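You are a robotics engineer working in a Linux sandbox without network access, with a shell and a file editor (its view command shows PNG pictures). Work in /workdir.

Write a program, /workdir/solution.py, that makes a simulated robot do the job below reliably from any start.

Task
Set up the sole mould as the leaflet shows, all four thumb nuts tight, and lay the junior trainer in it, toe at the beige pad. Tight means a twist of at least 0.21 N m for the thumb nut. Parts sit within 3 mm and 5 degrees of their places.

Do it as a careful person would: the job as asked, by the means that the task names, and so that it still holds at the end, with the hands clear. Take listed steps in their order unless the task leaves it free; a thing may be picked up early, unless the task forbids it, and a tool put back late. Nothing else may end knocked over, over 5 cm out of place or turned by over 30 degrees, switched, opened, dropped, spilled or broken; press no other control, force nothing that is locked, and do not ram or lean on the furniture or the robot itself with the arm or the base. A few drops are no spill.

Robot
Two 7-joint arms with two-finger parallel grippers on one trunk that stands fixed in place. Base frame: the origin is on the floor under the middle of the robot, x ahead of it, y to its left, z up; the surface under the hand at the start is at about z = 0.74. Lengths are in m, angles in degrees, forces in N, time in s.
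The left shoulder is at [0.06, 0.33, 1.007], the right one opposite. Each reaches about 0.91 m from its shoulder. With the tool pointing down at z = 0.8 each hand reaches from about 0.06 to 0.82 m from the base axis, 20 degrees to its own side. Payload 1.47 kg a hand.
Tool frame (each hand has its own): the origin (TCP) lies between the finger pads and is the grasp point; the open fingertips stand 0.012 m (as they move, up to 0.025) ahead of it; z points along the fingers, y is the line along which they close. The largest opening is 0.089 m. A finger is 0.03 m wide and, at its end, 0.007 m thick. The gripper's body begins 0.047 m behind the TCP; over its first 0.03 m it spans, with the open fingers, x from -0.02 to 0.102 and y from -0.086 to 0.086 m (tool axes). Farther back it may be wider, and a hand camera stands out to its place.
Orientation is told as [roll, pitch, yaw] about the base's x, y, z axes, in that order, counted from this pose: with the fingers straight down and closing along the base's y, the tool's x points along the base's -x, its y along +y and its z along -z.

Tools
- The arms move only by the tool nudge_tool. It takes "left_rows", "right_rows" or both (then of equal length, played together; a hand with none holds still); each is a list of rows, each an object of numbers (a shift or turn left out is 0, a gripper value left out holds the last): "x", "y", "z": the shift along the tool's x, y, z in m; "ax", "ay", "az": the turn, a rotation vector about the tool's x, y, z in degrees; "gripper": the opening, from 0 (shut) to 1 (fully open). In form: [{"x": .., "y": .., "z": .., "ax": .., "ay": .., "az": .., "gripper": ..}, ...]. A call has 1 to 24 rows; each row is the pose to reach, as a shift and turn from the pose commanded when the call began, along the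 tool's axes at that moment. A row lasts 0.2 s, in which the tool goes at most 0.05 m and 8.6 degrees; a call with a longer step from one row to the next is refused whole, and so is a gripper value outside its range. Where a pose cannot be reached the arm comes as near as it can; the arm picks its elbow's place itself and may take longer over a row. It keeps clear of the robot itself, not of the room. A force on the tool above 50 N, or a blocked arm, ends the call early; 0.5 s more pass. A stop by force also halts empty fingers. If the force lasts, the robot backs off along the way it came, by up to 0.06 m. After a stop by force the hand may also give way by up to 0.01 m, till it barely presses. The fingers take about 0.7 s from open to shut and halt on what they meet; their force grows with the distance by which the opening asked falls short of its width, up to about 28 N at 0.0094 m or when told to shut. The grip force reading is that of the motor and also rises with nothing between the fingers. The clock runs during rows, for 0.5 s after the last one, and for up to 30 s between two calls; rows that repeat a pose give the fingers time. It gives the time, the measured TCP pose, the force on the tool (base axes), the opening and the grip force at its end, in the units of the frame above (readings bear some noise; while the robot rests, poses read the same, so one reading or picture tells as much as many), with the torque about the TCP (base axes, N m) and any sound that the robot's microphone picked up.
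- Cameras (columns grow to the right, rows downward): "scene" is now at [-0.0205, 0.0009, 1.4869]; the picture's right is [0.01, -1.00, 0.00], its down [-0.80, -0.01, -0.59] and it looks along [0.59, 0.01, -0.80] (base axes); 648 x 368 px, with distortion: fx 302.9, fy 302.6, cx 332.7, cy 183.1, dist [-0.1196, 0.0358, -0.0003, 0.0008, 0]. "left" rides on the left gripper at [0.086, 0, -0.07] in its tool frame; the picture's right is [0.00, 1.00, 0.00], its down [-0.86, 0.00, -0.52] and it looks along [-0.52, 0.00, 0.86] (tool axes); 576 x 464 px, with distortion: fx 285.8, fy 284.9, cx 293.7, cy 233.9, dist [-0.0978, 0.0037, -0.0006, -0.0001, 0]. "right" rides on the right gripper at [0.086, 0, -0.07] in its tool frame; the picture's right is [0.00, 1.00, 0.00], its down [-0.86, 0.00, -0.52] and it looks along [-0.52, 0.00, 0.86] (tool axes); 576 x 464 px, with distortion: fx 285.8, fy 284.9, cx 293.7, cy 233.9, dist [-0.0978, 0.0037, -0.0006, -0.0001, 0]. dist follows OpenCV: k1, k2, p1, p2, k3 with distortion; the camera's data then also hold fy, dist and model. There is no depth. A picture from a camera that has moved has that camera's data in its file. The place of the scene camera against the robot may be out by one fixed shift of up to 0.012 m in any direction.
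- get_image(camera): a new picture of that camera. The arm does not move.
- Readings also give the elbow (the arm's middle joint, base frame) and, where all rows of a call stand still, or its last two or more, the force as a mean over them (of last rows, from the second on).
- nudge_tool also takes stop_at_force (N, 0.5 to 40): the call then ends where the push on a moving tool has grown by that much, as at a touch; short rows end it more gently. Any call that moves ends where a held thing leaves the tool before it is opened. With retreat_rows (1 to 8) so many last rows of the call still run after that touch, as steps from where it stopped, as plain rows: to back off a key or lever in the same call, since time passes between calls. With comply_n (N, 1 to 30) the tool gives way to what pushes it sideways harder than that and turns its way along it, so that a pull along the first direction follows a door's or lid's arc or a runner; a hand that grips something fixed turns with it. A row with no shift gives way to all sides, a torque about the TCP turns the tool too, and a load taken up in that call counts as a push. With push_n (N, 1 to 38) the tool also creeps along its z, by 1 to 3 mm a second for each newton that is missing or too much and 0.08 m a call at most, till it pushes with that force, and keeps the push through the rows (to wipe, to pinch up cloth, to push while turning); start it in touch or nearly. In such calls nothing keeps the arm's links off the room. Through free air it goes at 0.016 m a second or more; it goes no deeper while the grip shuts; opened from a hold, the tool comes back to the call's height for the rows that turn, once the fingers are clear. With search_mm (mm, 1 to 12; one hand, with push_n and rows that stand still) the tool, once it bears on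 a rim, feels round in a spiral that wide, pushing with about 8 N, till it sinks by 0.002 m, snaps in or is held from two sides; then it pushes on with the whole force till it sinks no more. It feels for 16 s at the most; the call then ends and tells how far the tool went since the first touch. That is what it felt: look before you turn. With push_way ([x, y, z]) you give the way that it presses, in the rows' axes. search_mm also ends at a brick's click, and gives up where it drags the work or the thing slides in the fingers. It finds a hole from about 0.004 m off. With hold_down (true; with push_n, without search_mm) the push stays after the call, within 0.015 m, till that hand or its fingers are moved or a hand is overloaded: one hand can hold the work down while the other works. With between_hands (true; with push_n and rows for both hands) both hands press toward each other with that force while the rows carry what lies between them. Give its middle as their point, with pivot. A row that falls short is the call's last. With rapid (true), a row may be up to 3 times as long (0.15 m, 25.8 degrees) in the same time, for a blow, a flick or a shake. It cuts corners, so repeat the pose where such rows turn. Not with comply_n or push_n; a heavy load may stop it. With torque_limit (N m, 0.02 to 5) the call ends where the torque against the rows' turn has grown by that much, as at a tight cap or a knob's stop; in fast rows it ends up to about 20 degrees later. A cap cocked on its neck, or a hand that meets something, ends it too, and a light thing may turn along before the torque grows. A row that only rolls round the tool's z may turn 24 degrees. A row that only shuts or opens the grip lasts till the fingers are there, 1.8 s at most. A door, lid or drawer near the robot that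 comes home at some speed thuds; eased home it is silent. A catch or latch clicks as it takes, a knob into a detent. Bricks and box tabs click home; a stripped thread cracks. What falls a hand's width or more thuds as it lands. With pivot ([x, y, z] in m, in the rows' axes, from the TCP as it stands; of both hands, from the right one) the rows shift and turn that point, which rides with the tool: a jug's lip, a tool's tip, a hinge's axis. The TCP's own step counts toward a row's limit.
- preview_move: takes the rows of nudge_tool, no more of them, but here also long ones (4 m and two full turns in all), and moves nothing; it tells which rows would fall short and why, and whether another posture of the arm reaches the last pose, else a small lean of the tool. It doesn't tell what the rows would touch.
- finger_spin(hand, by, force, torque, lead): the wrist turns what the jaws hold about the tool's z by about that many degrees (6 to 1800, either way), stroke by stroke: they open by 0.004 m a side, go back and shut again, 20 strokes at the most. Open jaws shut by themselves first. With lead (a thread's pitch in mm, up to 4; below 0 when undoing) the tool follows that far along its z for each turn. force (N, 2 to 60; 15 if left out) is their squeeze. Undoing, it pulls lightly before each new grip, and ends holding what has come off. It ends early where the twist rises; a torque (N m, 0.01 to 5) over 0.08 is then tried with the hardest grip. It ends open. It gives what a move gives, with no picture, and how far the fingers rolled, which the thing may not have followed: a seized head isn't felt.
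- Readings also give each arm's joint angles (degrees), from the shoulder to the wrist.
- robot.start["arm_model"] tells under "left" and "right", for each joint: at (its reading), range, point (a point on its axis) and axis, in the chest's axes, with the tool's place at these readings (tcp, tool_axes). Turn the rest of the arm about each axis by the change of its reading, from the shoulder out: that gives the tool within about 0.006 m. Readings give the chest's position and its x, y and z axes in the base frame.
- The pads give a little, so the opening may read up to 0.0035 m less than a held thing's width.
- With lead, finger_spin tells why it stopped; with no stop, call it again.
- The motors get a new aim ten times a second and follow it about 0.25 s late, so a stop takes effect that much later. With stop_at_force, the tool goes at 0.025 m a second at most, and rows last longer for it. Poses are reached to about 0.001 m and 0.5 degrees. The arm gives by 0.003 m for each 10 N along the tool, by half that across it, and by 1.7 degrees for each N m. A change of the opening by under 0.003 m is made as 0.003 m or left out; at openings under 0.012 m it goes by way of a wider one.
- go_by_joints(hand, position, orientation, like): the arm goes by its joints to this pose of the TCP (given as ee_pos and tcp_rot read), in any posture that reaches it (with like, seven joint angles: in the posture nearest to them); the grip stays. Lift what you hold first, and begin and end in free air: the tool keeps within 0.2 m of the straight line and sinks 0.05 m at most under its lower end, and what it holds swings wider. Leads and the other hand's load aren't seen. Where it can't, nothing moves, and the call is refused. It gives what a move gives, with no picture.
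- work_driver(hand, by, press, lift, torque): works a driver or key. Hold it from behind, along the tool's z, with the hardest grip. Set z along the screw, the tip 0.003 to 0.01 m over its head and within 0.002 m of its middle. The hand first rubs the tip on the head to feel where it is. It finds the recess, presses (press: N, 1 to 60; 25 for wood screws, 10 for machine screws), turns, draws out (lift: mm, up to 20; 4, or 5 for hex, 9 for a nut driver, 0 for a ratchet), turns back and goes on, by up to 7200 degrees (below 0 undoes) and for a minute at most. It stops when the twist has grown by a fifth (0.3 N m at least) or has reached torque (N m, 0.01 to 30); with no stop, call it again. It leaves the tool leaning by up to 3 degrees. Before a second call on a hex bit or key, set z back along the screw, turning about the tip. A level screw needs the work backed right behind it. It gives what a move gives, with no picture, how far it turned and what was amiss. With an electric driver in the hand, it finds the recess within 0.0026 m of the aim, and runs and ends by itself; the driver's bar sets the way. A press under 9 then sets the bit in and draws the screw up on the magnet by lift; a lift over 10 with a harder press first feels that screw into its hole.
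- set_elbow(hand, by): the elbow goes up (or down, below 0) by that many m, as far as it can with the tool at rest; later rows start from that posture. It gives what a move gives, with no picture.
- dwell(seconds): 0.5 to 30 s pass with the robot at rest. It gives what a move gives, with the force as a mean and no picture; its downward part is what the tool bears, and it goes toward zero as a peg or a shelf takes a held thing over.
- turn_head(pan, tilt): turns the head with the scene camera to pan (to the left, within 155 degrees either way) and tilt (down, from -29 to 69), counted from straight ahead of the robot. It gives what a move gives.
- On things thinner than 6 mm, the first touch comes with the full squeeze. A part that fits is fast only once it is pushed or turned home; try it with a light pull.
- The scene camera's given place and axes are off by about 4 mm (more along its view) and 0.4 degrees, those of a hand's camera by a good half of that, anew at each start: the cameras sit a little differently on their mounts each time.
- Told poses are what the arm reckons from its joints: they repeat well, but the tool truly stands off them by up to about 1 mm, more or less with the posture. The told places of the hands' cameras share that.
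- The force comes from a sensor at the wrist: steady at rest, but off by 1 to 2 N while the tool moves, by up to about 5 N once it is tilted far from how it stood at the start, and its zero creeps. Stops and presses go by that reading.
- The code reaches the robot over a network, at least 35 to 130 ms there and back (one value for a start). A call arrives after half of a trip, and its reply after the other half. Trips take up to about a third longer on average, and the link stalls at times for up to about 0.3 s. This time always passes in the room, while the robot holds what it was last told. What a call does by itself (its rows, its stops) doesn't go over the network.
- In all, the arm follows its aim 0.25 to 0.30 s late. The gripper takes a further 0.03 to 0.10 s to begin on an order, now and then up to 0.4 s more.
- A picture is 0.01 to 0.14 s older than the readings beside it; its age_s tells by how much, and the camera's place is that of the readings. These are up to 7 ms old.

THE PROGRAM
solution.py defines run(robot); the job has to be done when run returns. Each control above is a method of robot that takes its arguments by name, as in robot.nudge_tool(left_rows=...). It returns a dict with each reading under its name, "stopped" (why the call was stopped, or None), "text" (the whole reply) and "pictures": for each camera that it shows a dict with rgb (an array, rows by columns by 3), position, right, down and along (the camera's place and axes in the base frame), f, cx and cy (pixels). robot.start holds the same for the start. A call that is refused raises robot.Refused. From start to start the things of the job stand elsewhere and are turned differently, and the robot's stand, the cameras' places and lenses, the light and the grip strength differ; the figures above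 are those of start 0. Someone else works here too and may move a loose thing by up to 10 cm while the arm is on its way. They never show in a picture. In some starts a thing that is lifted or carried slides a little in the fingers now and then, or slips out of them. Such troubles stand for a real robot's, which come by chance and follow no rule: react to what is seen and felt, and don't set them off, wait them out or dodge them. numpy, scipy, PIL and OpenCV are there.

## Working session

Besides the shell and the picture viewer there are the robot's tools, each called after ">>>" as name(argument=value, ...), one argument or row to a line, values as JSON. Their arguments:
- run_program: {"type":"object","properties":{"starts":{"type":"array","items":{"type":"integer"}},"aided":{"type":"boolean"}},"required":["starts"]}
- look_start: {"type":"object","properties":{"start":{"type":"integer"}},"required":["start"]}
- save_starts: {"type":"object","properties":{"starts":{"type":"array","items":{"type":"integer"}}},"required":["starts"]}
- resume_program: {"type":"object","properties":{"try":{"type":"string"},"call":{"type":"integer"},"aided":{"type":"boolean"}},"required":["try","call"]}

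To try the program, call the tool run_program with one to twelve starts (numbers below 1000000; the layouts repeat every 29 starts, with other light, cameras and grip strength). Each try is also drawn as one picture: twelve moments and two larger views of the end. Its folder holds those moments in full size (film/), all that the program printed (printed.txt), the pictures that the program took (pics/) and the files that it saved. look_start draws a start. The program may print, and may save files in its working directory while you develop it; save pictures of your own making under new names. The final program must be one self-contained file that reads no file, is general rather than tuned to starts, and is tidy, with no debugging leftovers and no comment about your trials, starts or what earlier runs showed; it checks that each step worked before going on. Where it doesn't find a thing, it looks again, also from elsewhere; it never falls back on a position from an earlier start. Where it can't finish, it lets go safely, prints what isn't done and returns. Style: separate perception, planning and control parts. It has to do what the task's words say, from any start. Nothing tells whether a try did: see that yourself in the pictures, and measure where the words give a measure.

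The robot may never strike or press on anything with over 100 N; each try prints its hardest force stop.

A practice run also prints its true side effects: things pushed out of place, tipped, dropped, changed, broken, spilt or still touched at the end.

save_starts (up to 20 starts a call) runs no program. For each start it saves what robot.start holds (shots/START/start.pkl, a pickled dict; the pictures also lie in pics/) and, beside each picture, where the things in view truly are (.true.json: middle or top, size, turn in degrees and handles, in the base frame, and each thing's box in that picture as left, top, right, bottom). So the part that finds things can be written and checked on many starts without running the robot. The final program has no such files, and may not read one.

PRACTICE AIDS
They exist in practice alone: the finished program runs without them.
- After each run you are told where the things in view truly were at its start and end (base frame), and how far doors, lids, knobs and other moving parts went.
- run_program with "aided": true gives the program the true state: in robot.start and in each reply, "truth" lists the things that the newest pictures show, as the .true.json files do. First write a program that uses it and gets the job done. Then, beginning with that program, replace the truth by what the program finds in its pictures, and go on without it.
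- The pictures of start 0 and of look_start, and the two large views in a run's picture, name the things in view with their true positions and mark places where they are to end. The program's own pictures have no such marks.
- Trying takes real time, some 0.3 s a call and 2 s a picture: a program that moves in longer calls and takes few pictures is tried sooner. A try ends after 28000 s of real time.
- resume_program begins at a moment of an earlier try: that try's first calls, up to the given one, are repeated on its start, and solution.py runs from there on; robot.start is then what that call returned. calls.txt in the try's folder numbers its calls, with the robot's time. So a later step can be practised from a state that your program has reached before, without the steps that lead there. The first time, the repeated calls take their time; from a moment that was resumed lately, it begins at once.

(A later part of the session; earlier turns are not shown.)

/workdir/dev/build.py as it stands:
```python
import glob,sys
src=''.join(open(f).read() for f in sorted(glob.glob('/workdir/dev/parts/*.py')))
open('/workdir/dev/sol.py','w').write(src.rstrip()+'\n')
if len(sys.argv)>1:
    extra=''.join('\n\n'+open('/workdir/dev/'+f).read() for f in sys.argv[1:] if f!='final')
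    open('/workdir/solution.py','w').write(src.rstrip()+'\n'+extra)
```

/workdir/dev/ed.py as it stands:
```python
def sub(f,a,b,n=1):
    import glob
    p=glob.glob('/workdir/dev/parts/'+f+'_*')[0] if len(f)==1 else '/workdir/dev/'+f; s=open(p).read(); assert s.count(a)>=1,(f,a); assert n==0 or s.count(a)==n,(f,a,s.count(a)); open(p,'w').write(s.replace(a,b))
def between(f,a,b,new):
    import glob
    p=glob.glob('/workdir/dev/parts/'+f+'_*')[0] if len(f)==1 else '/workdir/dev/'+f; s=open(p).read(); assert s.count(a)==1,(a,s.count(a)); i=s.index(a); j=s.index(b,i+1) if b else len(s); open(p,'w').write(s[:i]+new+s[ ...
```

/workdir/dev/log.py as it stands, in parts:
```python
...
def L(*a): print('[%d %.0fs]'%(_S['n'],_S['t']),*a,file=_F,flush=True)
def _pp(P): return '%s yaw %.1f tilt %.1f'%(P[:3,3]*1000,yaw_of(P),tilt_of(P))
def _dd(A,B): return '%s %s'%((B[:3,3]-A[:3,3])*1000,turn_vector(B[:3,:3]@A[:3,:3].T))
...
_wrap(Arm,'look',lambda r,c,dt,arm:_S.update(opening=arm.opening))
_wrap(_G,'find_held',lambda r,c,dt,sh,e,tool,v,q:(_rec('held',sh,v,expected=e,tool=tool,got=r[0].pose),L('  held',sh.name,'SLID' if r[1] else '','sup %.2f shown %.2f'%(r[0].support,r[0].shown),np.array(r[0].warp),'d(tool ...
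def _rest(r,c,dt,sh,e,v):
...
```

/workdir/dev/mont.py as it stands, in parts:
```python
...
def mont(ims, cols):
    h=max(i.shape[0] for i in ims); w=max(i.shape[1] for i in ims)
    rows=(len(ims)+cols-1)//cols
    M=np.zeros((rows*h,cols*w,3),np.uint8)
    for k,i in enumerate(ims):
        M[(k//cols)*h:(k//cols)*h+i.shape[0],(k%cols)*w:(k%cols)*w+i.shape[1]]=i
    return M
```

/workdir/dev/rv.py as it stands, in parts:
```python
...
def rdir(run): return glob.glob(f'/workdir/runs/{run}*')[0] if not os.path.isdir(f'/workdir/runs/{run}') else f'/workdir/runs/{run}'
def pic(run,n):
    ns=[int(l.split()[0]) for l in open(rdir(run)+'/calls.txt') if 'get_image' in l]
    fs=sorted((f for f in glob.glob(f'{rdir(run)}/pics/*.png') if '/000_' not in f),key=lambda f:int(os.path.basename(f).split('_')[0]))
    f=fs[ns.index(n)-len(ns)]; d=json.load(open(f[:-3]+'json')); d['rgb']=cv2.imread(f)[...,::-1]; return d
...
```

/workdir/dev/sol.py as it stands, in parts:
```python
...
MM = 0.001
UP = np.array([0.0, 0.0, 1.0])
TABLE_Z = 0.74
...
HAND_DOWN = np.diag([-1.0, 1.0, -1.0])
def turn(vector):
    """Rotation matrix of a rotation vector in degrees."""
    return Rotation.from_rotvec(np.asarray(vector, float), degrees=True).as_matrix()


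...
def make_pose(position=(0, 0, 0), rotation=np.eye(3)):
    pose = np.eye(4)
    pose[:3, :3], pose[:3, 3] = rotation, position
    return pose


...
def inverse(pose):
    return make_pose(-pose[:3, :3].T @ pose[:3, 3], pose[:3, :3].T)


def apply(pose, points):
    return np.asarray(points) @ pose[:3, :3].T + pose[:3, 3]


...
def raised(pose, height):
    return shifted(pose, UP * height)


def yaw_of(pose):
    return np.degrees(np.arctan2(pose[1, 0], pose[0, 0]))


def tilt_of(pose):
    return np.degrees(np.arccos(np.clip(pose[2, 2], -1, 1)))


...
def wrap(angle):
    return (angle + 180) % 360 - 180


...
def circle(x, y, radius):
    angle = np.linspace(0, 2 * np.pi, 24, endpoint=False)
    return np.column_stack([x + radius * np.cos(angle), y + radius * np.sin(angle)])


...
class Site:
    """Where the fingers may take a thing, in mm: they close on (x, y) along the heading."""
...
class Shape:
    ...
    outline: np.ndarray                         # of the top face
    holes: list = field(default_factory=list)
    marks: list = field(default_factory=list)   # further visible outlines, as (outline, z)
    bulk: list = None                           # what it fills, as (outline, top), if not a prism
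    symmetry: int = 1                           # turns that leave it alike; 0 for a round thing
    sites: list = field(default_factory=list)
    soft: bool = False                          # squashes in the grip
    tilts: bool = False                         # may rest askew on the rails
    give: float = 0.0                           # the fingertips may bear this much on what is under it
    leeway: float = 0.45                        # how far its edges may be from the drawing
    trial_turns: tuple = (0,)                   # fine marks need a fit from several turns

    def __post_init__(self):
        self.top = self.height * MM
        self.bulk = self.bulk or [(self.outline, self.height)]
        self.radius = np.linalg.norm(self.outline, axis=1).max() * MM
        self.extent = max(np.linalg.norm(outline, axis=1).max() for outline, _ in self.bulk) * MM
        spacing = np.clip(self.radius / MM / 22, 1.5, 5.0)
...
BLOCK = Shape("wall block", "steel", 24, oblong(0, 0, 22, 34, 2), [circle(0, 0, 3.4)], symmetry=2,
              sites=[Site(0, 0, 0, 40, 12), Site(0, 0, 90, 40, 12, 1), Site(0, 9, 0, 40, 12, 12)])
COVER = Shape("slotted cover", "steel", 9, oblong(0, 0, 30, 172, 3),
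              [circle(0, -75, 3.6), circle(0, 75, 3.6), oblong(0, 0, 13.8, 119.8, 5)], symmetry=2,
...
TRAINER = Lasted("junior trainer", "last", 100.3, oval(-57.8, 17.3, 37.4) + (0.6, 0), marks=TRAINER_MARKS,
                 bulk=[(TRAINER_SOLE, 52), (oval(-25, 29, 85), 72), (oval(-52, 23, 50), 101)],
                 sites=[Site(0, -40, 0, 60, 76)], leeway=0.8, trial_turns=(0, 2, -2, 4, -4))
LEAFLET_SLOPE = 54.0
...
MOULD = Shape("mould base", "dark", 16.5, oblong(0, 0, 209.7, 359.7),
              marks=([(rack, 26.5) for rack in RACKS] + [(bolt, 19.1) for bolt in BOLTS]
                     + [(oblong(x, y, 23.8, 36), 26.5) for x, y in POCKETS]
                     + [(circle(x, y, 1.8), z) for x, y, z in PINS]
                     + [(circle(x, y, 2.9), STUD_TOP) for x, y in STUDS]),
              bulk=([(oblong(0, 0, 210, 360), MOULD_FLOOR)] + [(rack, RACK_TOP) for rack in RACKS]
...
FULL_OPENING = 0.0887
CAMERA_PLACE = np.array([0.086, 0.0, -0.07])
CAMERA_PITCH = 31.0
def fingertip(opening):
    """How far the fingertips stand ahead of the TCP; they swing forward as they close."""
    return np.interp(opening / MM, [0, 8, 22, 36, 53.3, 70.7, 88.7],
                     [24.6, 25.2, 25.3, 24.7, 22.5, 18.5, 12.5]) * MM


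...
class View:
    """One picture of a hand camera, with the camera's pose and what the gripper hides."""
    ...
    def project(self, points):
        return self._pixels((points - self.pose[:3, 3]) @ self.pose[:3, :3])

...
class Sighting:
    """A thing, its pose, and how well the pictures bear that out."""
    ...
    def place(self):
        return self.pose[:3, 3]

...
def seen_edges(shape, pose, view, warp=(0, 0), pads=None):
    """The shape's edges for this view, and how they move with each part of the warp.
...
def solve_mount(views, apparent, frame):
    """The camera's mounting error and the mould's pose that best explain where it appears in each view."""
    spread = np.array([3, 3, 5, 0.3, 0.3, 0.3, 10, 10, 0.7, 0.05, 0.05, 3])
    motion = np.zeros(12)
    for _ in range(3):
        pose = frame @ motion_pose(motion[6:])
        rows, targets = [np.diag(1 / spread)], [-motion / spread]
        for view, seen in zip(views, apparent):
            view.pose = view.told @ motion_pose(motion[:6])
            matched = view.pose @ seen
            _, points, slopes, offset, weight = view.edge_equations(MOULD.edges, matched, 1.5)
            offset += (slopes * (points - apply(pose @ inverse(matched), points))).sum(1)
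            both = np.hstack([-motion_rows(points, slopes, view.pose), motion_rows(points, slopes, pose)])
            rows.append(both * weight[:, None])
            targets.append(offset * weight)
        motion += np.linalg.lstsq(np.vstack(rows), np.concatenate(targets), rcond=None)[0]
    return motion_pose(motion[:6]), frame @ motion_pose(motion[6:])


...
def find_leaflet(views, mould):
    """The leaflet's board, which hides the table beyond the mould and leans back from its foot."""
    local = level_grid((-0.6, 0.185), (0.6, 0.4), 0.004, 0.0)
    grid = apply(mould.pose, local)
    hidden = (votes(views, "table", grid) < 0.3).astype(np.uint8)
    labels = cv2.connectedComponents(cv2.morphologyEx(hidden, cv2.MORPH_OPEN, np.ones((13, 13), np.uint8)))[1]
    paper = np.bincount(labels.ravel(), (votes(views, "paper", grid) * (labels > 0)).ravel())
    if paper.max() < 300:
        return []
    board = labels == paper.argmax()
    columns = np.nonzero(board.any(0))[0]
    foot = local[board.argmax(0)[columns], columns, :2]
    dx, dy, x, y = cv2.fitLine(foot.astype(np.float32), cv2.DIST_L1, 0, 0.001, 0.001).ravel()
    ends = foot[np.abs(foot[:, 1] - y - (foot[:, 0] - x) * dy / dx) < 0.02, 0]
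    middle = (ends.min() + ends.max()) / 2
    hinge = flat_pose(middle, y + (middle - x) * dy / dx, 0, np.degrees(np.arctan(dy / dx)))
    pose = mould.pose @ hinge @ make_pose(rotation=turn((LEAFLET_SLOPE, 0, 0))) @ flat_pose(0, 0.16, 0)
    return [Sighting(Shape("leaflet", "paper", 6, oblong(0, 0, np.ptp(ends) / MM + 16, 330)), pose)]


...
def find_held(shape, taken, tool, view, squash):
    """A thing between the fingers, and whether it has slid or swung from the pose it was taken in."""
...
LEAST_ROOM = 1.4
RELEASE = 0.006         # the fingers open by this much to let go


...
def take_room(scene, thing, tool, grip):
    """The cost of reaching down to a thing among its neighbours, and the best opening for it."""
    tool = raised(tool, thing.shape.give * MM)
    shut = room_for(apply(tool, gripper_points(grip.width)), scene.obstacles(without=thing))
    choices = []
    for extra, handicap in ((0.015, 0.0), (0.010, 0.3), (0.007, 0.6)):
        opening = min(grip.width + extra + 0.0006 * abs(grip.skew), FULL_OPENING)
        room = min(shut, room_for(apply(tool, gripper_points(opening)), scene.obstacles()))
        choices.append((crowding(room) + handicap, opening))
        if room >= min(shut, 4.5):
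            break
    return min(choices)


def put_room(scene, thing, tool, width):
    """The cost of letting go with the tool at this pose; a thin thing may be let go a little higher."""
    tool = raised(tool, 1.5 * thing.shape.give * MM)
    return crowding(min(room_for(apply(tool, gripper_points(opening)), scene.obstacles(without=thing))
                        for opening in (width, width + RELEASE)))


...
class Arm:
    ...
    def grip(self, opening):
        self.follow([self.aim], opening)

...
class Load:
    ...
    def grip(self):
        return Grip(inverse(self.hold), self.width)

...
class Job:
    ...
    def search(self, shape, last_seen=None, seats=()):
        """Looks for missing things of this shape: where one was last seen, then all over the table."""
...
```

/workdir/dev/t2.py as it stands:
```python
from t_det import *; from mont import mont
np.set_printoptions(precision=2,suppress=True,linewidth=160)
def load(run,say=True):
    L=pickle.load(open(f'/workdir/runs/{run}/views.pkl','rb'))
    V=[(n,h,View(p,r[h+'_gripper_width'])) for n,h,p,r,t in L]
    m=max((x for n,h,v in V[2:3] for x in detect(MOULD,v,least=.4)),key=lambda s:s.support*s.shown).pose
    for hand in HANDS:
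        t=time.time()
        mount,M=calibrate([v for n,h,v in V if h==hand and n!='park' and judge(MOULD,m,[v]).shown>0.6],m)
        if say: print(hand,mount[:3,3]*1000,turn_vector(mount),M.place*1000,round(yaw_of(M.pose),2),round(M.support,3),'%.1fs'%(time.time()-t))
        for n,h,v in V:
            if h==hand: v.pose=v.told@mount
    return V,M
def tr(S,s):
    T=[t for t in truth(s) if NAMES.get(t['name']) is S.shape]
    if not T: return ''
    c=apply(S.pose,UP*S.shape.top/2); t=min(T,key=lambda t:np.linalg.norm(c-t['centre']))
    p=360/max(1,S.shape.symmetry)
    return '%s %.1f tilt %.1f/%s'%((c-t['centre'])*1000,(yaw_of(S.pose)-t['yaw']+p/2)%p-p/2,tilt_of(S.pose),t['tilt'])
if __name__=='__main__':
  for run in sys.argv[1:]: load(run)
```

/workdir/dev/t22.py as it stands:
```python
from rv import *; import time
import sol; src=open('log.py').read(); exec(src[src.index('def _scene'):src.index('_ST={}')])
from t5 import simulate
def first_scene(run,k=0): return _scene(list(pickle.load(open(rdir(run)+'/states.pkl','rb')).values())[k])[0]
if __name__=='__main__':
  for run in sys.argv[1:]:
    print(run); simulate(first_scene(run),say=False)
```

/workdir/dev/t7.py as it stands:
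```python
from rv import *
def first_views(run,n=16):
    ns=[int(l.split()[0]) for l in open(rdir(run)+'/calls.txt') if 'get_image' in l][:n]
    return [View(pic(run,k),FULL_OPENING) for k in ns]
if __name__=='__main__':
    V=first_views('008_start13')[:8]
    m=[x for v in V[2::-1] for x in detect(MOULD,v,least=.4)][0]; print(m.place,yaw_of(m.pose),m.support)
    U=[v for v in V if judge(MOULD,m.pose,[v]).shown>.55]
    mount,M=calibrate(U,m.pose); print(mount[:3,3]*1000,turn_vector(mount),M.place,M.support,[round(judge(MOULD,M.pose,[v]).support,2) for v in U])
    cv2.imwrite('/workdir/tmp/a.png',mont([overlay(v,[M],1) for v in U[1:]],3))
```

View /workdir/start0/pics/000_scene.png

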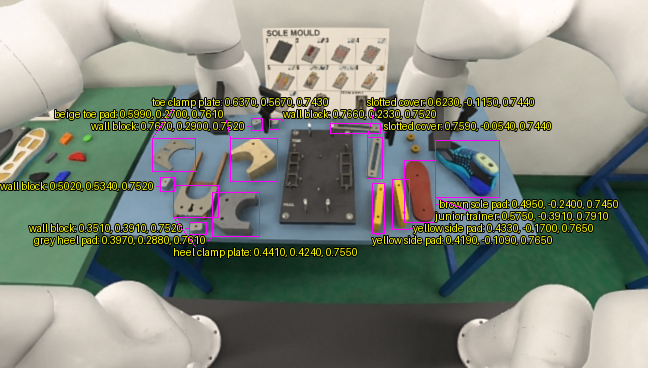

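```bash
cd /workdir; for r in 013_start0 014_start0 014_start10; do echo $r; grep -E "PROBE|LIFTED|SEE lifted" runs/$r/log.txt | cut -c1-150 | sed -E 's/ +/ /g'; done; grep -n "def mk" -A4 runs/014_start0/solution.py; grep -n "def mk" -A4 runs/013_start0/solution.py;  grep -n "for x,y,low,lean" runs/01[345]*/solution.py | cut -c1-250
```

```text
013_start0
[13 31s] PROBE -10 38 ok True w 41.8 tip z 40.9 [ 0.9 -10.34] F [-0.45 -2.88 7.1 ] T [ 0.04 0.02 -0.15]
[15 35s] LIFTED w 41.8 F [-0.05 -0.09 -5. ] T [-0.05 -0.05 0. ]
[16 35s] SEE lifted [([0.573, -0.391, 0.816], -60.0, 16)]
[24 50s] PROBE -20 38 ok True w 41.2 tip z 40.1 [ 1.23 -19.88] F [ 1.36 -2.05 5.7 ] T [ 0.14 -0.04 0.02]
[26 54s] LIFTED w 41.2 F [ 0.31 -0.06 -5.4 ] T [-0.03 0.02 -0.01]
[27 54s] SEE lifted [([0.573, -0.387, 0.817], -60.0, 0)]
[35 69s] PROBE 0 38 ok True w 43.1 tip z 40.3 [0.06 0.31] F [-0.1 -2.37 5.8 ] T [ 0.05 -0.1 0.01]
[37 73s] LIFTED w 43.1 F [-0.55 -0.15 -4.3 ] T [-0.03 -0.01 -0.04]
[38 73s] SEE lifted [([0.571, -0.387, 0.813], -60.0, 14)]
[46 88s] PROBE -15 48 ok True w 38.4 tip z 50.5 [ 0.71 -14.96] F [ 2.17 -1.25 5.1 ] T [ 0.12 0.11 -0.05]
[48 92s] LIFTED w 38.4 F [ 0.31 -0.06 -5.9 ] T [-0.03 0.03 -0.01]
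[49 92s] SEE lifted [([0.572, -0.385, 0.817], -61.0, 13)]
[57 106s] PROBE -25 55 ok True w 35.3 tip z 57.6 [ 0.93 -24.52] F [ 0.03 -3.45 7.1 ] T [-0.06 -0.07 0.14]
[59 110s] LIFTED w 35.7 F [-0.14 -0.04 -5.4 ] T [-0.09 -0.03 -0.01]
[60 110s] SEE lifted [([0.571, -0.385, 0.818], -60.0, 0)]
[68 124s] PROBE -35 60 ok True w 33.2 tip z 63.1 [ 1.12 -35.06] F [ 2.39 -0.46 4.9 ] T [ 0.15 0.04 -0.02]
[70 128s] LIFTED w 32.5 F [ 0.4 -0.11 -4.2 ] T [ 0.04 -0.01 -0.04]
[71 128s] SEE lifted [([0.563, -0.385, 0.804], -58.0, 14)]
[79 140s] PROBE -30 72 ok True w 27.6 tip z 73.4 [ -0.64 -29.63] F [-1.79 -1.46 4.6 ] T [ 0.08 -0.01 -0.09]
[81 144s] LIFTED w 26.4 F [-0.35 -1.09 -3.4 ] T [0.07 0. 0.02]
[82 144s] SEE lifted [([0.555, -0.386, 0.806], -54.0, 15)]
[90 156s] PROBE -5 48 ok True w 39.7 tip z 51.9 [ 0.6 -4.35] F [ 0.35 -1.95 6.6 ] T [ 0.09 -0.15 -0.01]
[92 161s] LIFTED w 38.7 F [-0.31 0.89 -3.4 ] T [-0.04 -0.05 -0.02]
[93 161s] SEE lifted [([0.548, -0.391, 0.814], -51.0, 15)]
014_start0
[13 30s] PROBE -22 56 ok True w 35.7 tip z 58.9 [ 0.52 -22.24] F [ 0.08 -3.55 7.3 ] T [ 0.05 -0.07 0.05]
[16 35s] LIFTED w 35.7 F [ 0.1 0.17 -5.4 ] T [-0.09 -0. 0. ]
[17 35s] SEE lifted [([0.574, -0.389, 0.828], -59.0, 1)]
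[26 52s] PROBE -19 56 ok True w 36.0 tip z 57.8 [ 0.33 -18.87] F [ 0.72 -2.88 4.9 ] T [-0.01 -0.15 0.04]
[29 56s] LIFTED w 35.7 F [ 0.19 0.12 -5.8 ] T [-0.08 0.02 0. ]
[30 56s] SEE lifted [([0.572, -0.388, 0.829], -59.0, 4)]
[39 71s] PROBE -25 56 ok True w 34.7 tip z 58.7 [ 0.57 -25.07] F [ 0.22 -2.93 6.5 ] T [-0.07 0.01 0.26]
[42 76s] LIFTED w 35.3 F [-0.03 0.14 -5.6 ] T [-0.1 -0.02 0. ]
[43 76s] SEE lifted [([0.57, -0.386, 0.827], -58.0, 0)]
[52 91s] PROBE -16 56 ok True w 36.3 tip z 58.2 [ 0.6 -15.47] F [ 2.33 -0.04 3.5 ] T [-0.02 0. 0.06]
[55 96s] LIFTED w 35.3 F [ 0.18 0.48 -5.4 ] T [-0.14 0.02 0. ]
[56 96s] SEE lifted [([0.571, -0.383, 0.828], -58.0, 15)]
[65 111s] PROBE -28 56 ok True w 35.3 tip z 58.7 [ 1.03 -27.22] F [ 1.51 -0.21 5.4 ] T [-0.04 0.15 0.04]
[68 116s] LIFTED w 34.7 F [-0.07 -0.89 -4.3 ] T [0.02 0.01 0.01]
[69 116s] SEE lifted [([0.561, -0.386, 0.813], -57.0, 20)]
[78 131s] PROBE -31 56 ok True w 34.7 tip z 58.9 [ 0.75 -30.42] F [ 0.6 -1.1 6.4] T [ 0.03 -0.21 -0.35]
[81 135s] LIFTED w 34.4 F [-0.08 -0.67 -3.5 ] T [ 0.04 -0.04 -0.01]
[82 135s] SEE lifted [([0.556, -0.386, 0.812], -54.0, 20)]
[91 151s] PROBE -22 40 ok True w 40.9 tip z 42.9 [ 1.23 -21.78] F [ 1.46 -1.56 5.2 ] T [ 0.12 -0.02 0.03]
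[94 156s] LIFTED w 40.3 F [ 0.02 -0.14 -5.8 ] T [-0.03 0.01 -0.01]
[95 156s] SEE lifted [([0.558, -0.383, 0.827], -53.0, 0)]
[104 172s] PROBE -19 40 ok True w 40.9 tip z 42.9 [ 0.74 -18.96] F [ 0.34 -1.88 5.5 ] T [ 0.03 -0.11 0.04]
[107 176s] LIFTED w 40.9 F [-0.04 0.28 -5.6 ] T [-0.1 0. 0. ]
[108 176s] SEE lifted [([0.557, -0.382, 0.827], -53.0, 4)]
[117 193s] PROBE -25 40 ok True w 40.3 tip z 42.7 [ 0.68 -25.18] F [ 0.92 -1.94 4.8 ] T [-0.04 0.15 -0.2 ]
[120 198s] LIFTED w 40.0 F [ 0.42 -0.44 -4.4 ] T [ 0.04 -0.01 -0.02]
[121 198s] SEE lifted [([0.554, -0.381, 0.813], -51.0, 20)]
[130 214s] PROBE -16 40 ok True w 41.2 tip z 42.5 [ 0.75 -15.92] F [ 0.13 -2.55 4.7 ] T [-0.03 0.06 -0.06]
[133 218s] LIFTED w 41.2 F [-0.08 0.06 -5.6 ] T [-0.04 -0.02 -0.01]
[134 218s] SEE lifted [([0.552, -0.381, 0.827], -51.0, 18)]
[143 234s] PROBE -28 40 ok True w 40.0 tip z 42.5 [ 1.07 -28.4 ] F [-0.14 -2.72 6.2 ] T [-0.01 0.05 -0.18]
[146 239s] LIFTED w 40.0 F [-0.29 -0.67 -4.1 ] T [ 0.04 -0.09 -0.02]
[147 239s] SEE lifted [([0.552, -0.378, 0.812], -49.0, 20)]
[156 255s] PROBE -31 40 ok True w 40.9 tip z 42.6 [ 1.2 -30.33] F [ 1.73 -1.37 6. ] T [-0.17 0.14 -0.22]
[159 260s] LIFTED w 40.3 F [-0.04 -0.5 -3.7 ] T [ 0.05 -0.05 -0.02]
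[160 260s] SEE lifted [([0.55, -0.377, 0.812], -48.0, 19)]
014_start10
[14 31s] PROBE -22 48 ok True w 38.8 tip z 51.1 [ 0.09 -23.04] F [0.01 0.1 5.8 ] T [ 0.08 -0.11 0.01]
[17 36s] LIFTED w 38.8 F [-0.37 0.25 -5.6 ] T [-0.11 -0.05 -0.01]
[18 36s] SEE lifted [([0.581, -0.331, 0.827], 99.0, 0)]
[27 52s] PROBE -19 48 ok True w 38.8 tip z 50.8 [ 0.93 -19.69] F [2.63 3.84 6.6 ] T [ 0.1 0.15 -0.06]
[30 56s] LIFTED w 38.4 F [-0.02 0.51 -5.5 ] T [-0.12 -0. -0.01]
[31 56s] SEE lifted [([0.581, -0.333, 0.828], 99.0, 12)]
[40 72s] PROBE -25 48 ok True w 38.8 tip z 50.6 [ 0.93 -25.46] F [2.58 2.22 7.4 ] T [-0.01 -0.05 -0.08]
[43 76s] LIFTED w 38.1 F [ 0.51 0.02 -4.7 ] T [ 0.04 0.04 -0.01]
[44 76s] SEE lifted [([0.586, -0.334, 0.813], 101.0, 20)]
[53 92s] PROBE -16 48 ok True w 39.1 tip z 50.1 [ 0.18 -16.28] F [0.7 0.49 5.4 ] T [ 0.07 -0.08 -0.09]
[56 96s] LIFTED w 38.8 F [ 0.17 0.38 -5.9 ] T [-0.13 0.03 0.01]
[57 96s] SEE lifted [([0.584, -0.336, 0.827], 100.0, 22)]
[66 112s] PROBE -28 48 ok True w 38.4 tip z 50.5 [ -1.04 -28.35] F [-1.9 0.74 5.4 ] T [0.05 0.08 0.04]
[69 116s] LIFTED w 38.1 F [ 0.39 -0.07 -4.7 ] T [ 0.06 0.06 -0.01]
[70 116s] SEE lifted [([0.587, -0.333, 0.812], 102.0, 19)]
[79 131s] PROBE -31 48 ok True w 39.1 tip z 50.6 [ 0.27 -31.26] F [ 1.69 -1.11 3.8 ] T [-0.01 -0.05 -0.05]
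[82 136s] LIFTED w 38.4 F [ 0.02 0.51 -4.6 ] T [ 0.04 -0.07 -0.03]
[83 136s] SEE lifted [([0.589, -0.335, 0.812], 104.0, 19)]
[92 151s] PROBE -22 63 ok True w 32.3 tip z 66.9 [ 0.28 -22.54] F [0.85 1.22 7.2 ] T [ 0.1 -0.11 0.09]
[95 155s] LIFTED w 26.9 F [-0.28 0.49 -5. ] T [-0.03 -0.06 -0.01]
[96 155s] SEE lifted [([0.597, -0.337, 0.809], 106.0, 17)]
[105 168s] PROBE -19 63 ok True w 32.0 tip z 68.2 [ 0.12 -20.24] F [1.44 1.41 8.2 ] T [-0.01 0.08 -0.05]
[108 173s] LIFTED w 22.4 F [ 0.48 0.15 -5.6 ] T [ 0.03 0.01 -0.03]
[109 173s] SEE lifted [([0.602, -0.338, 0.805], 112.0, 14)]
[118 185s] PROBE -25 63 ok True w 32.6 tip z 66.8 [ -0.09 -25.06] F [1.07 1.34 7.2 ] T [ 0.03 -0.12 0.02]
[121 190s] LIFTED w 26.9 F [ 0.18 0.48 -4.6 ] T [ 0.06 -0.05 -0.02]
[122 190s] SEE lifted [([0.626, -0.327, 0.809], 123.0, 17)]
[131 204s] PROBE -16 63 ok True w 32.0 tip z 67.5 [ 0.2 -17.18] F [2.46 1.27 7.6 ] T [0.04 0.14 0.04]
[134 208s] LIFTED w 20.4 F [-0.04 -0.22 -5.3 ] T [ 0.13 -0.01 0.02]
[135 208s] SEE lifted [([0.634, -0.324, 0.8], 130.0, 11)]
[144 220s] PROBE -28 63 ok True w 34.0 tip z 67.2 [ 0.02 -28.58] F [ 1.28 -0.01 7. ] T [ 0.15 -0.06 -0.01]
[147 225s] LIFTED w 26.9 F [-0.14 -0.01 -4.6 ] T [ 0.06 -0.06 -0.01]
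[148 225s] SEE lifted [([0.653, -0.316, 0.809], 131.0, 16)]
[157 239s] PROBE -31 63 ok True w 32.3 tip z 67.2 [ 0.36 -31.14] F [1.34 0.14 6.4 ] T [ 0.13 0.06 -0.04]
[160 243s] LIFTED w 26.9 F [-0.31 0.55 -5.1 ] T [ 0.03 -0.1 0. ]
[161 243s] SEE lifted [([0.662, -0.317, 0.809], 134.0, 16)]
1961:    def mk(y,low,w):
1962-        g=[make_pose((0,y*MM,low*MM+fingertip(w*MM)),turn(UP*s)@HAND_DOWN) for s in (-90,90)]
1963-        return min([th.pose@x for x in g],key=lambda p:abs(posture('right',p)[2]))
1964-    def see(tag):
1965-        v=arm.look(); T=[t for t in _S.get('last') or [] if t['name']=='junior trainer']
1961:    def mk(y,low,w):
1962-        g=[make_pose((0,y*MM,low*MM+fingertip(w*MM)),turn(UP*s)@HAND_DOWN) for s in (-90,90)]
1963-        return min([th.pose@x for x in g],key=lambda p:abs(posture('right',p)[2]))
1964-    def see(tag):
1965-        v=arm.look(); T=[t for t in _S.get('last') or [] if t['name']=='junior trainer']
runs/015_start0/solution.py:1970:    for x,y,low,lean in ((0.6,-58,90,0),(0.6,-58,86,0),(0.6,-58,82,0),(0.6,-58,78,0),(3,-58,86,0),(-2,-58,86,0),(0.6,-56,86,0),(0.6,-60,86,0),(0.6,-58,84,20)):
```

```bash
cd /workdir/dev; cp -r parts /workdir/tmp/parts_ctx6; cat > /tmp/e1.py <<'EOF'
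from ed import *
# ---- models
sub('b','''    give: float = 0.0                           # the fingertips may bear this much on what is under it
''','''    swings: bool = False                        # hangs freely between the pads, so only balance keeps it level
    give: float = 1.0                           # the fingertips may bear this much on what is under it
    slack: float = 6.0                          # the fingers open by this much to be free of it
''')
sub('b','''sites=[Site(0, 0, 0, 40, 12), Site(0, 0, 90, 40, 12, 1), Site(0, 9, 0, 40, 12, 12)])''',
'''sites=[Site(0, 0, 0, 40, 12), Site(0, 0, 90, 40, 12, 1),
                     Site(0, 9, 0, 40, 12, 12), Site(7, 0, 90, 40, 12, 14)])''')
sub('b','''                 sites=[Site(0, -40, 0, 60, 76)], leeway=0.8, trial_turns=(0, 2, -2, 4, -4))''',
'''                 sites=[Site(0, y, 0, 60, 55, k, least_lean=90) for k, y in enumerate((-22, -23.5, -20.5, -25, -19))],
                 soft=True, swings=True, slack=20, leeway=0.8, trial_turns=(0, 2, -2, 4, -4))''')
# ---- perception
sub('c','10, 10, 0.7, 0.05, 0.05, 3]','10, 10, 0.01, 0.05, 0.05, 3]')
sub('c','''    labels = cv2.connectedComponents(cv2.morphologyEx(hidden, cv2.MORPH_OPEN, np.ones((13, 13), np.uint8)))[1]
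''','''    hidden = cv2.morphologyEx(cv2.medianBlur(hidden, 5), cv2.MORPH_OPEN, np.ones((13, 13), np.uint8))
    labels = cv2.connectedComponents(hidden)[1]
''')
# ---- planner
sub('e','''RELEASE = 0.006         # the fingers open by this much to let go
''','')
sub('e','''    tool = raised(tool, thing.shape.give * MM)
''','''    tool = raised(tool, thing.shape.give * MM + max(TABLE_Z - thing.place[2], 0))
''')
sub('e','''    for extra, handicap in ((0.015, 0.0), (0.010, 0.3), (0.007, 0.6)):
        opening = min(grip.width + extra + 0.0006 * abs(grip.skew), FULL_OPENING)''','''    for extra, handicap in ((9, 0.0), (4, 0.3), (1, 0.6)):
        opening = min(grip.width + (thing.shape.slack + extra + 0.6 * abs(grip.skew)) * MM, FULL_OPENING)''')
sub('e','for opening in (width, width + RELEASE)))','for opening in (width, width + thing.shape.slack * MM)))')
EOF
python3 /tmp/e1.py; python3 build.py; cat t5.py; cat t33.py; grep -n "leaflet" t*.py | head
```

```text
from t2 import *
def rescene(sc):
    m={s.name:s for s in list(STOCK)+[MOULD]}
    for t in sc.things:
        t.shape=m.get(t.shape.name,t.shape)
    return sc
def simulate(sc,say=True):
    out=[]
    for seats_ in MOULD_STEPS+[NUT_SEATS,TRAINER_SEATS]:
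        open_=list(seats_)
        n=0
        while open_:
            t=time.time()
            p=plan_transfer(sc,open_,{'left':0,'right':0},set())
            if p is None or n>8:
                print('   NO PLAN',seats_[0].shape.name,[ (x.place*1000,round(yaw_of(x.pose)),round(tilt_of(x.pose))) for x in sc.loose if x.shape is seats_[0].shape]); 
                for x in [x for x in sc.loose if x.shape is seats_[0].shape]:
                    sc.loose.remove(x); s=open_.pop(); x.pose=sc.moulds['left']@s.pose; sc.fitted[s]=x
                break
            n+=1
            relay=p.seat not in open_
            site=p.grip.skew
            if say or relay or p.cost>4: print('  %-16s %-5s site %d lean %3d cost %.1f open +%.0f pick %s roll %.0f->%.0f %s %.1fs'%(p.thing.shape.name,p.hand,site,p.grip.lean,p.cost,(p.opening-p.grip.width)*1000,(p.thing.place[:2]*1000).round(),posture(p.hand,p.pick)[2],posture(p.hand,p.goal@p.grip.pose)[2],'RELAY %s'%(p.goal[:2,3]*1000).round() if relay else '',time.time()-t))
            p.thing.pose=p.goal
            if not relay:
                sc.loose.remove(p.thing); sc.fitted[p.seat]=p.thing; open_.remove(p.seat)
        if seats_ is NUT_SEATS:
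            for s in NUT_SEATS:
                t=time.time(); st=plan_strokes(sc,s)
                print('  strokes',st and (st.hand,st.grip.lean,st.heading,st.length),'%.1fs'%(time.time()-t))
if __name__=='__main__':
  for s in sys.argv[1:]:
    sc=rescene(pickle.load(open(f'/workdir/tmp/scene{s}.pkl','rb'))); print('start',s)
    simulate(sc)
from t22 import *; from t22 import _scene
run=sys.argv[1]; n=int(sys.argv[2]); name=sys.argv[3]
ST=pickle.load(open(rdir(run)+'/states.pkl','rb')); k=max(x for x in ST if x<=n); sc=_scene(ST[k])[0]
T=[t for t in sc.loose if t.shape.name==name]
for t in T:
    print(k,t.place*1000,yaw_of(t.pose),tilt_of(t.pose))
    for hand in HANDS:
        rows=[]
        for g in grips(t.shape):
            for P in t.shape.alike(t.pose):
                tool=P@g.approach; s=strain(hand,tool[None],LIFT)[0]
                if np.isfinite(s):
                    pts=apply(raised(tool,t.shape.give*MM),gripper_points(g.width+.007))
                    rm=[(round(room_for(pts,[o]),1),o.shape.name) for o in sc.obstacles()]
                    rows.append((min(rm),round(g.cost,1),g.lean,g.skew,(g.pose[:2,3]*1000).round().tolist()))
        print(hand,len(rows)); [print('  ',r) for r in sorted(rows,reverse=True)[:5]]
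im=np.full((700,1400,3),255,np.uint8); im[sc.table.T[::-1,::-1].repeat(4,0).repeat(4,1)[:700,:1400]]=(250,230,210)
for o in sc.obstacles():
    for ol,top in o.shape.bulk:
        P=apply(o.pose,at_height(ol*MM,0)); cv2.polylines(im,[np.column_stack([700-P[:,1]*1000,1000-P[:,0]*1000]).astype(np.int32)],True,(0,0,255) if o in T else (0,0,0))
cv2.imwrite('/workdir/tmp/a.png',cv2.resize(im,None,fx=.7,fy=.7,interpolation=cv2.INTER_AREA))
t4.py:7:    for f in sc.fixtures[1:]: print('leaflet',apply(inverse(M.pose)@f.pose,[0,-.16,0])*1000,np.ptp(f.shape.outline,axis=0))Traceback (most recent call last):
  File "/tmp/e1.py", line 1, in <module>
    from ed import *
ModuleNotFoundError: No module named 'ed'
```

```bash
cd /workdir/dev; PYTHONPATH=. python3 /tmp/e1.py; python3 build.py; cat t4.py; cat t2.py; cat t32.py; ls ../tmp/scene*.pkl | wc -l; ls ../shots | tr '\n' ' '
```

```text
from t2 import *
for run in sys.argv[1:]:
    s=int(run.split('start')[1]); V,M=load(run); t=time.time()
    sv=[v for n,h,v in V if n=='survey']
    sc=Scene(sv,{'left':M,'right':M}); print('scene %.1fs'%(time.time()-t),{sh.name:sc.missing(sh) for sh in STOCK if sc.missing(sh)})
    for x in [x for x in sc.loose if x.shape is TRAINER]: print('   ',x.shape.name,'%.2f %.2f'%(x.support,x.shown),tr(x,s))
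    for f in sc.fixtures[1:]: print('leaflet',apply(inverse(M.pose)@f.pose,[0,-.16,0])*1000,np.ptp(f.shape.outline,axis=0))
    pickle.dump(sc,open(f'/workdir/tmp/scene{s}.pkl','wb'))
    im=np.zeros(sc.table.shape+(3,),np.uint8); im[sc.table]=(120,80,40)
    for o in sc.obstacles(): im[o.room(sc.grid)<1]=(0,128,255) if o.shape.name=='rail' else (200,200,200)
    ims=globals().setdefault('ims',[]); ims.append(cv2.resize(im.transpose(1,0,2)[::-1,::-1],None,fx=2,fy=2,interpolation=0))
cv2.imwrite('/workdir/tmp/a.png',mont(ims,2))
from t_det import *; from mont import mont
np.set_printoptions(precision=2,suppress=True,linewidth=160)
def load(run,say=True):
    L=pickle.load(open(f'/workdir/runs/{run}/views.pkl','rb'))
    V=[(n,h,View(p,r[h+'_gripper_width'])) for n,h,p,r,t in L]
    m=max((x for n,h,v in V[2:3] for x in detect(MOULD,v,least=.4)),key=lambda s:s.support*s.shown).pose
    for hand in HANDS:
        t=time.time()
        mount,M=calibrate([v for n,h,v in V if h==hand and n!='park' and judge(MOULD,m,[v]).shown>0.6],m)
        if say: print(hand,mount[:3,3]*1000,turn_vector(mount),M.place*1000,round(yaw_of(M.pose),2),round(M.support,3),'%.1fs'%(time.time()-t))
        for n,h,v in V:
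            if h==hand: v.pose=v.told@mount
    return V,M
def tr(S,s):
    T=[t for t in truth(s) if NAMES.get(t['name']) is S.shape]
    if not T: return ''
    c=apply(S.pose,UP*S.shape.top/2); t=min(T,key=lambda t:np.linalg.norm(c-t['centre']))
    p=360/max(1,S.shape.symmetry)
    return '%s %.1f tilt %.1f/%s'%((c-t['centre'])*1000,(yaw_of(S.pose)-t['yaw']+p/2)%p-p/2,tilt_of(S.pose),t['tilt'])
if __name__=='__main__':
  for run in sys.argv[1:]: load(run)
from t7 import *
import sol, inspect
src=inspect.getsource(sol.solve_mount)
def setz(z): exec(src.replace('10, 10, 0.7','10, 10, %g'%z),sol.__dict__)
out={}
for s in sys.argv[1:]:
    run='011_start'+s; V=first_views(run); R=[r for r in recs(run) if r['kind']=='check' and r['shape'] in('wall block','slotted cover','yellow side pad','beige toe pad','grey heel pad')]
    st=list(pickle.load(open(rdir(run)+'/states.pkl','rb')).values())[0]
    for z in (0.7,0.05):
        setz(z)
        for hand,W in (('left',V[:8]),('right',V[8:])):
            rough=flat_pose(*st['moulds'][hand][:2,3],TABLE_Z,yaw_of(st['moulds'][hand]))
            for v in W: v.pose=v.told
            mount,M=calibrate([v for v in W if judge(MOULD,rough,[v]).shown>.55],rough)
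            E=[]
            for r in R:
                if np.allclose(inverse(r['told'])@r['pose'],st['arms'][hand][0],atol=1e-7):
                    v=view(run,r); v.pose=v.told@mount; sh=SH[r['shape']]
                    f=follow_up(Sighting(sh,flat_pose(*r['got'][:2,3],M.place[2],yaw_of(r['got']))),v,M.place[2]); c=apply(f.pose,UP*sh.top/2)
                    T=[t for t in r['truth'] or [] if t['name']==r['shape'] and 'centre' in t]
                    if T and f.support>.7: E.append((c-min(T,key=lambda t:np.linalg.norm(c-t['centre']))['centre'])*1000)
            E=np.array([e for e in E if np.abs(e).max()<5]); out.setdefault((z,hand),[]).append(E)
            print(s,z,hand[0],M.place*1000,'%.2f'%M.support,len(E),E.mean(0) if len(E) else '',np.sqrt((E[:,:2]**2).sum(1).mean()).round(2) if len(E) else '')
for k,E in out.items():
    E=np.vstack([e for e in E if len(e)]); print(k,np.sqrt((E**2).mean(0)))
4
0 1 10 11 12 13 14 15 16 17 18 19 2 20 21 22 23 24 25 26 27 28 3 4 5 6 7 8 9 
```

```bash
cd /workdir/dev; grep -n "def first_views" -A12 t7.py; cat > t40.py <<'EOF'
from t7 import *
for s in sys.argv[1:]:
    run=s if '_' in s else '011_start'+s; V=first_views(run); st=list(pickle.load(open(rdir(run)+'/states.pkl','rb')).values())[0]
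    W=[]
    for hand,vs in (('left',V[:3]),('right',V[8:11])):
        for v in vs: v.pose=v.told@st['arms'][hand][0]; W.append(v)
    M=Sighting(MOULD,st['mould'])
    for f in find_leaflet(W,M): print(s,'leaflet',apply(inverse(M.pose)@f.pose,[0,-.16,0])*1000,np.ptp(f.shape.outline,axis=0),'was',apply(inverse(M.pose)@st['fix'][0][5],[0,-.16,0])*1000,np.ptp(st['fix'][0][3],axis=0))
EOF
python3 t40.py 0 3 4 6 7 8 10 11 13 20
```

```text
2:def first_views(run,n=16):
3-    ns=[int(l.split()[0]) for l in open(rdir(run)+'/calls.txt') if 'get_image' in l][:n]
4-    return [View(pic(run,k),FULL_OPENING) for k in ns]
5-if __name__=='__main__':
6-    V=first_views('008_start13')[:8]
7-    m=[x for v in V[2::-1] for x in detect(MOULD,v,least=.4)][0]; print(m.place,yaw_of(m.pose),m.support)
8-    U=[v for v in V if judge(MOULD,m.pose,[v]).shown>.55]
9-    mount,M=calibrate(U,m.pose); print(mount[:3,3]*1000,turn_vector(mount),M.place,M.support,[round(judge(MOULD,M.pose,[v]).support,2) for v in U])
10-    cv2.imwrite('/workdir/tmp/a.png',mont([overlay(v,[M],1) for v in U[1:]],3))
0 leaflet [ 12. 257.   0.] [432. 330.] was [ 48.  258.5   0. ] [360. 330.]
3 leaflet [-30.   245.42   0.  ] [436. 330.] was [  6. 249.   0.] [364. 330.]
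4 leaflet [-30.   261.26  -0.  ] [436. 330.] was [-22.   261.27  -0.  ] [420. 330.]
6 leaflet [ 10. 261.   0.] [436. 330.] was [ 50.   261.95   0.  ] [356. 330.]
7 leaflet [  0. 261.  -0.] [432. 330.] was [ 32. 261.   0.] [368. 330.]
8 leaflet [  6. 261.   0.] [436. 330.] was [  6. 261.   0.] [436. 330.]
10 leaflet [  0. 261.   0.] [432. 330.] was [ 32. 261.   0.] [368. 330.]
11 leaflet [ 14.   266.55   0.  ] [436. 330.] was [ 54.   266.77  -0.  ] [356. 330.]
13 leaflet [-26.   263.03  -0.  ] [436. 330.] was [-26.   263.03   0.  ] [436. 330.]
20 leaflet [  0. 261.  -0.] [432. 330.] was [  0. 261.  -0.] [432. 330.]
```

```bash
cd /workdir/dev; cat > t41.py <<'EOF'
from rv import *; import re,time
lens=make_pose(CAMERA_PLACE, turn((0,-CAMERA_PITCH,0))@turn((0,0,90)))
def cases(run):
    s=run.split('start')[1]; st=list(pickle.load(open(rdir('011_start'+s)+'/states.pkl','rb')).values())[0]; mount,col=st['arms']['right']
    for l in open(rdir(run)+'/log.txt'):
        if 'PROBE' in l:
            m=re.search(r'PROBE (\S+) (\S+) ok \S+ w (\S+) tip z (\S+) \[ *(\S+) +(\S+) *\]',l); y,low,w,tz,rx,ry=map(float,m.groups())
        if 'LIFTED' in l: w=float(re.search(r'w (\S+)',l).group(1))
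        if 'SEE lifted' in l:
            n=int(l[1:].split()[0]); c,yaw,tilt=eval(l.split('lifted')[1])[0]
            v=View(pic(run,n),w*MM,mount,col); tool=v.told@inverse(lens)
            gs=[make_pose((rx*MM,ry*MM,tz*MM+fingertip(w*MM)),turn(UP*s)@HAND_DOWN) for s in (-90,90)]
            taken=min((tool@inverse(g) for g in gs),key=lambda p:abs(wrap(yaw_of(p)-yaw)))
            yield n,y,low,w,v,tool,taken,np.array(c),yaw,tilt
if __name__=='__main__':
  ims=[]
  for run in ('013_start0','014_start0','014_start10'):
    for n,y,low,w,v,tool,taken,c,yaw,tilt in cases(run):
        if low not in (48,55,56): continue
        t=time.time(); S,slid=find_held(TRAINER,taken,tool,v,float(sys.argv[1]))
        print(run[:3],n,y,low,w,'slid' if slid else '    ','sup %.2f'%S.support,np.array(S.warp),(apply(S.pose,UP*.0502)-c)*1000@taken[:3,:3],'yaw %.1f'%wrap(yaw_of(S.pose)-yaw),'tilt %.1f/%d'%(tilt_of(S.pose),tilt),'%.1fs'%(time.time()-t))
        e=seen_edges(TRAINER,S.pose,v,S.warp,inverse(S.pose)@make_pose(apply(tool,UP*0.018),tool[:3,:3]))[0]
        im=np.clip(v.image,0,255).astype(np.uint8)[...,::-1].copy()
        for u,w_ in v.project(apply(S.pose,e[:,:3])): cv2.circle(im,(int(u*16),int(w_*16)),14,(0,0,255),-1,16,4)
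        cv2.putText(im,'%s %d tilt %d'%(run,n,tilt),(4,16),0,0.55,(255,255,0),1); ims.append(im[:440,100:480])
  cv2.imwrite('/workdir/tmp/a.png',mont(ims[:12],4))
EOF
python3 t41.py 24
```

```text
013 49 -15.0 48.0 38.4 slid sup 0.85 [-0.19 24.82] [-0.74 -0.49 -2.03] yaw 2.3 tilt 6.4/13 11.0s
013 60 -25.0 55.0 35.7      sup 0.77 [-0.1  25.12] [-2.03 -0.82 -0.5 ] yaw 1.1 tilt 0.4/0 0.1s
013 93 -5.0 48.0 38.7      sup 0.71 [-0.23 23.82] [ 0.58 -2.46  3.1 ] yaw 0.9 tilt 0.3/15 0.1s
014 17 -22.0 56.0 35.7      sup 0.85 [-0.19 25.37] [-1.4  -1.68 -0.55] yaw 1.8 tilt 0.8/1 0.1s
014 30 -19.0 56.0 35.7      sup 0.79 [-0.17 25.26] [-1.42 -1.5  -0.67] yaw 1.3 tilt 0.6/4 0.1s
014 43 -25.0 56.0 35.3 slid sup 0.87 [-0.05 24.91] [-0.42 -4.14 -3.72] yaw 1.1 tilt 8.0/0 11.3s
014 56 -16.0 56.0 35.3      sup 0.71 [-0.11 24.41] [ 0.83 -3.27 -0.32] yaw 0.3 tilt 0.6/15 0.1s
014 69 -28.0 56.0 34.7 slid sup 0.94 [ 0.03 24.19] [ 0.53 -4.1  -3.22] yaw -1.2 tilt 25.9/20 5.6s
014 82 -31.0 56.0 34.4 slid sup 0.91 [-0.03 23.93] [-1.7  -0.25 -0.22] yaw 0.5 tilt 17.5/20 8.9s
014 18 -22.0 48.0 38.8 slid sup 0.76 [ 0.12 24.68] [ 5.71 -3.37 -1.92] yaw -6.0 tilt 24.0/0 11.5s
014 31 -19.0 48.0 38.4 slid sup 0.87 [-0.22 24.25] [ 4.38  3.28 10.61] yaw -3.9 tilt 19.8/12 10.8s
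014 44 -25.0 48.0 38.1 slid sup 0.73 [-0.11 24.52] [-1.68  2.92 18.35] yaw 0.4 tilt 8.2/20 10.7s
014 57 -16.0 48.0 38.8 slid sup 0.89 [ 0.03 23.62] [-1.25 -3.9   1.13] yaw 1.3 tilt 24.2/22 10.3s
014 70 -28.0 48.0 38.1 slid sup 0.71 [-0.07 24.28] [ 1.77  3.41 18.49] yaw -5.0 tilt 7.5/19 10.3s
014 83 -31.0 48.0 38.4 slid sup 0.71 [ 0.04 23.98] [5.84 0.02 7.16] yaw -5.9 tilt 24.0/19 10.4s
```

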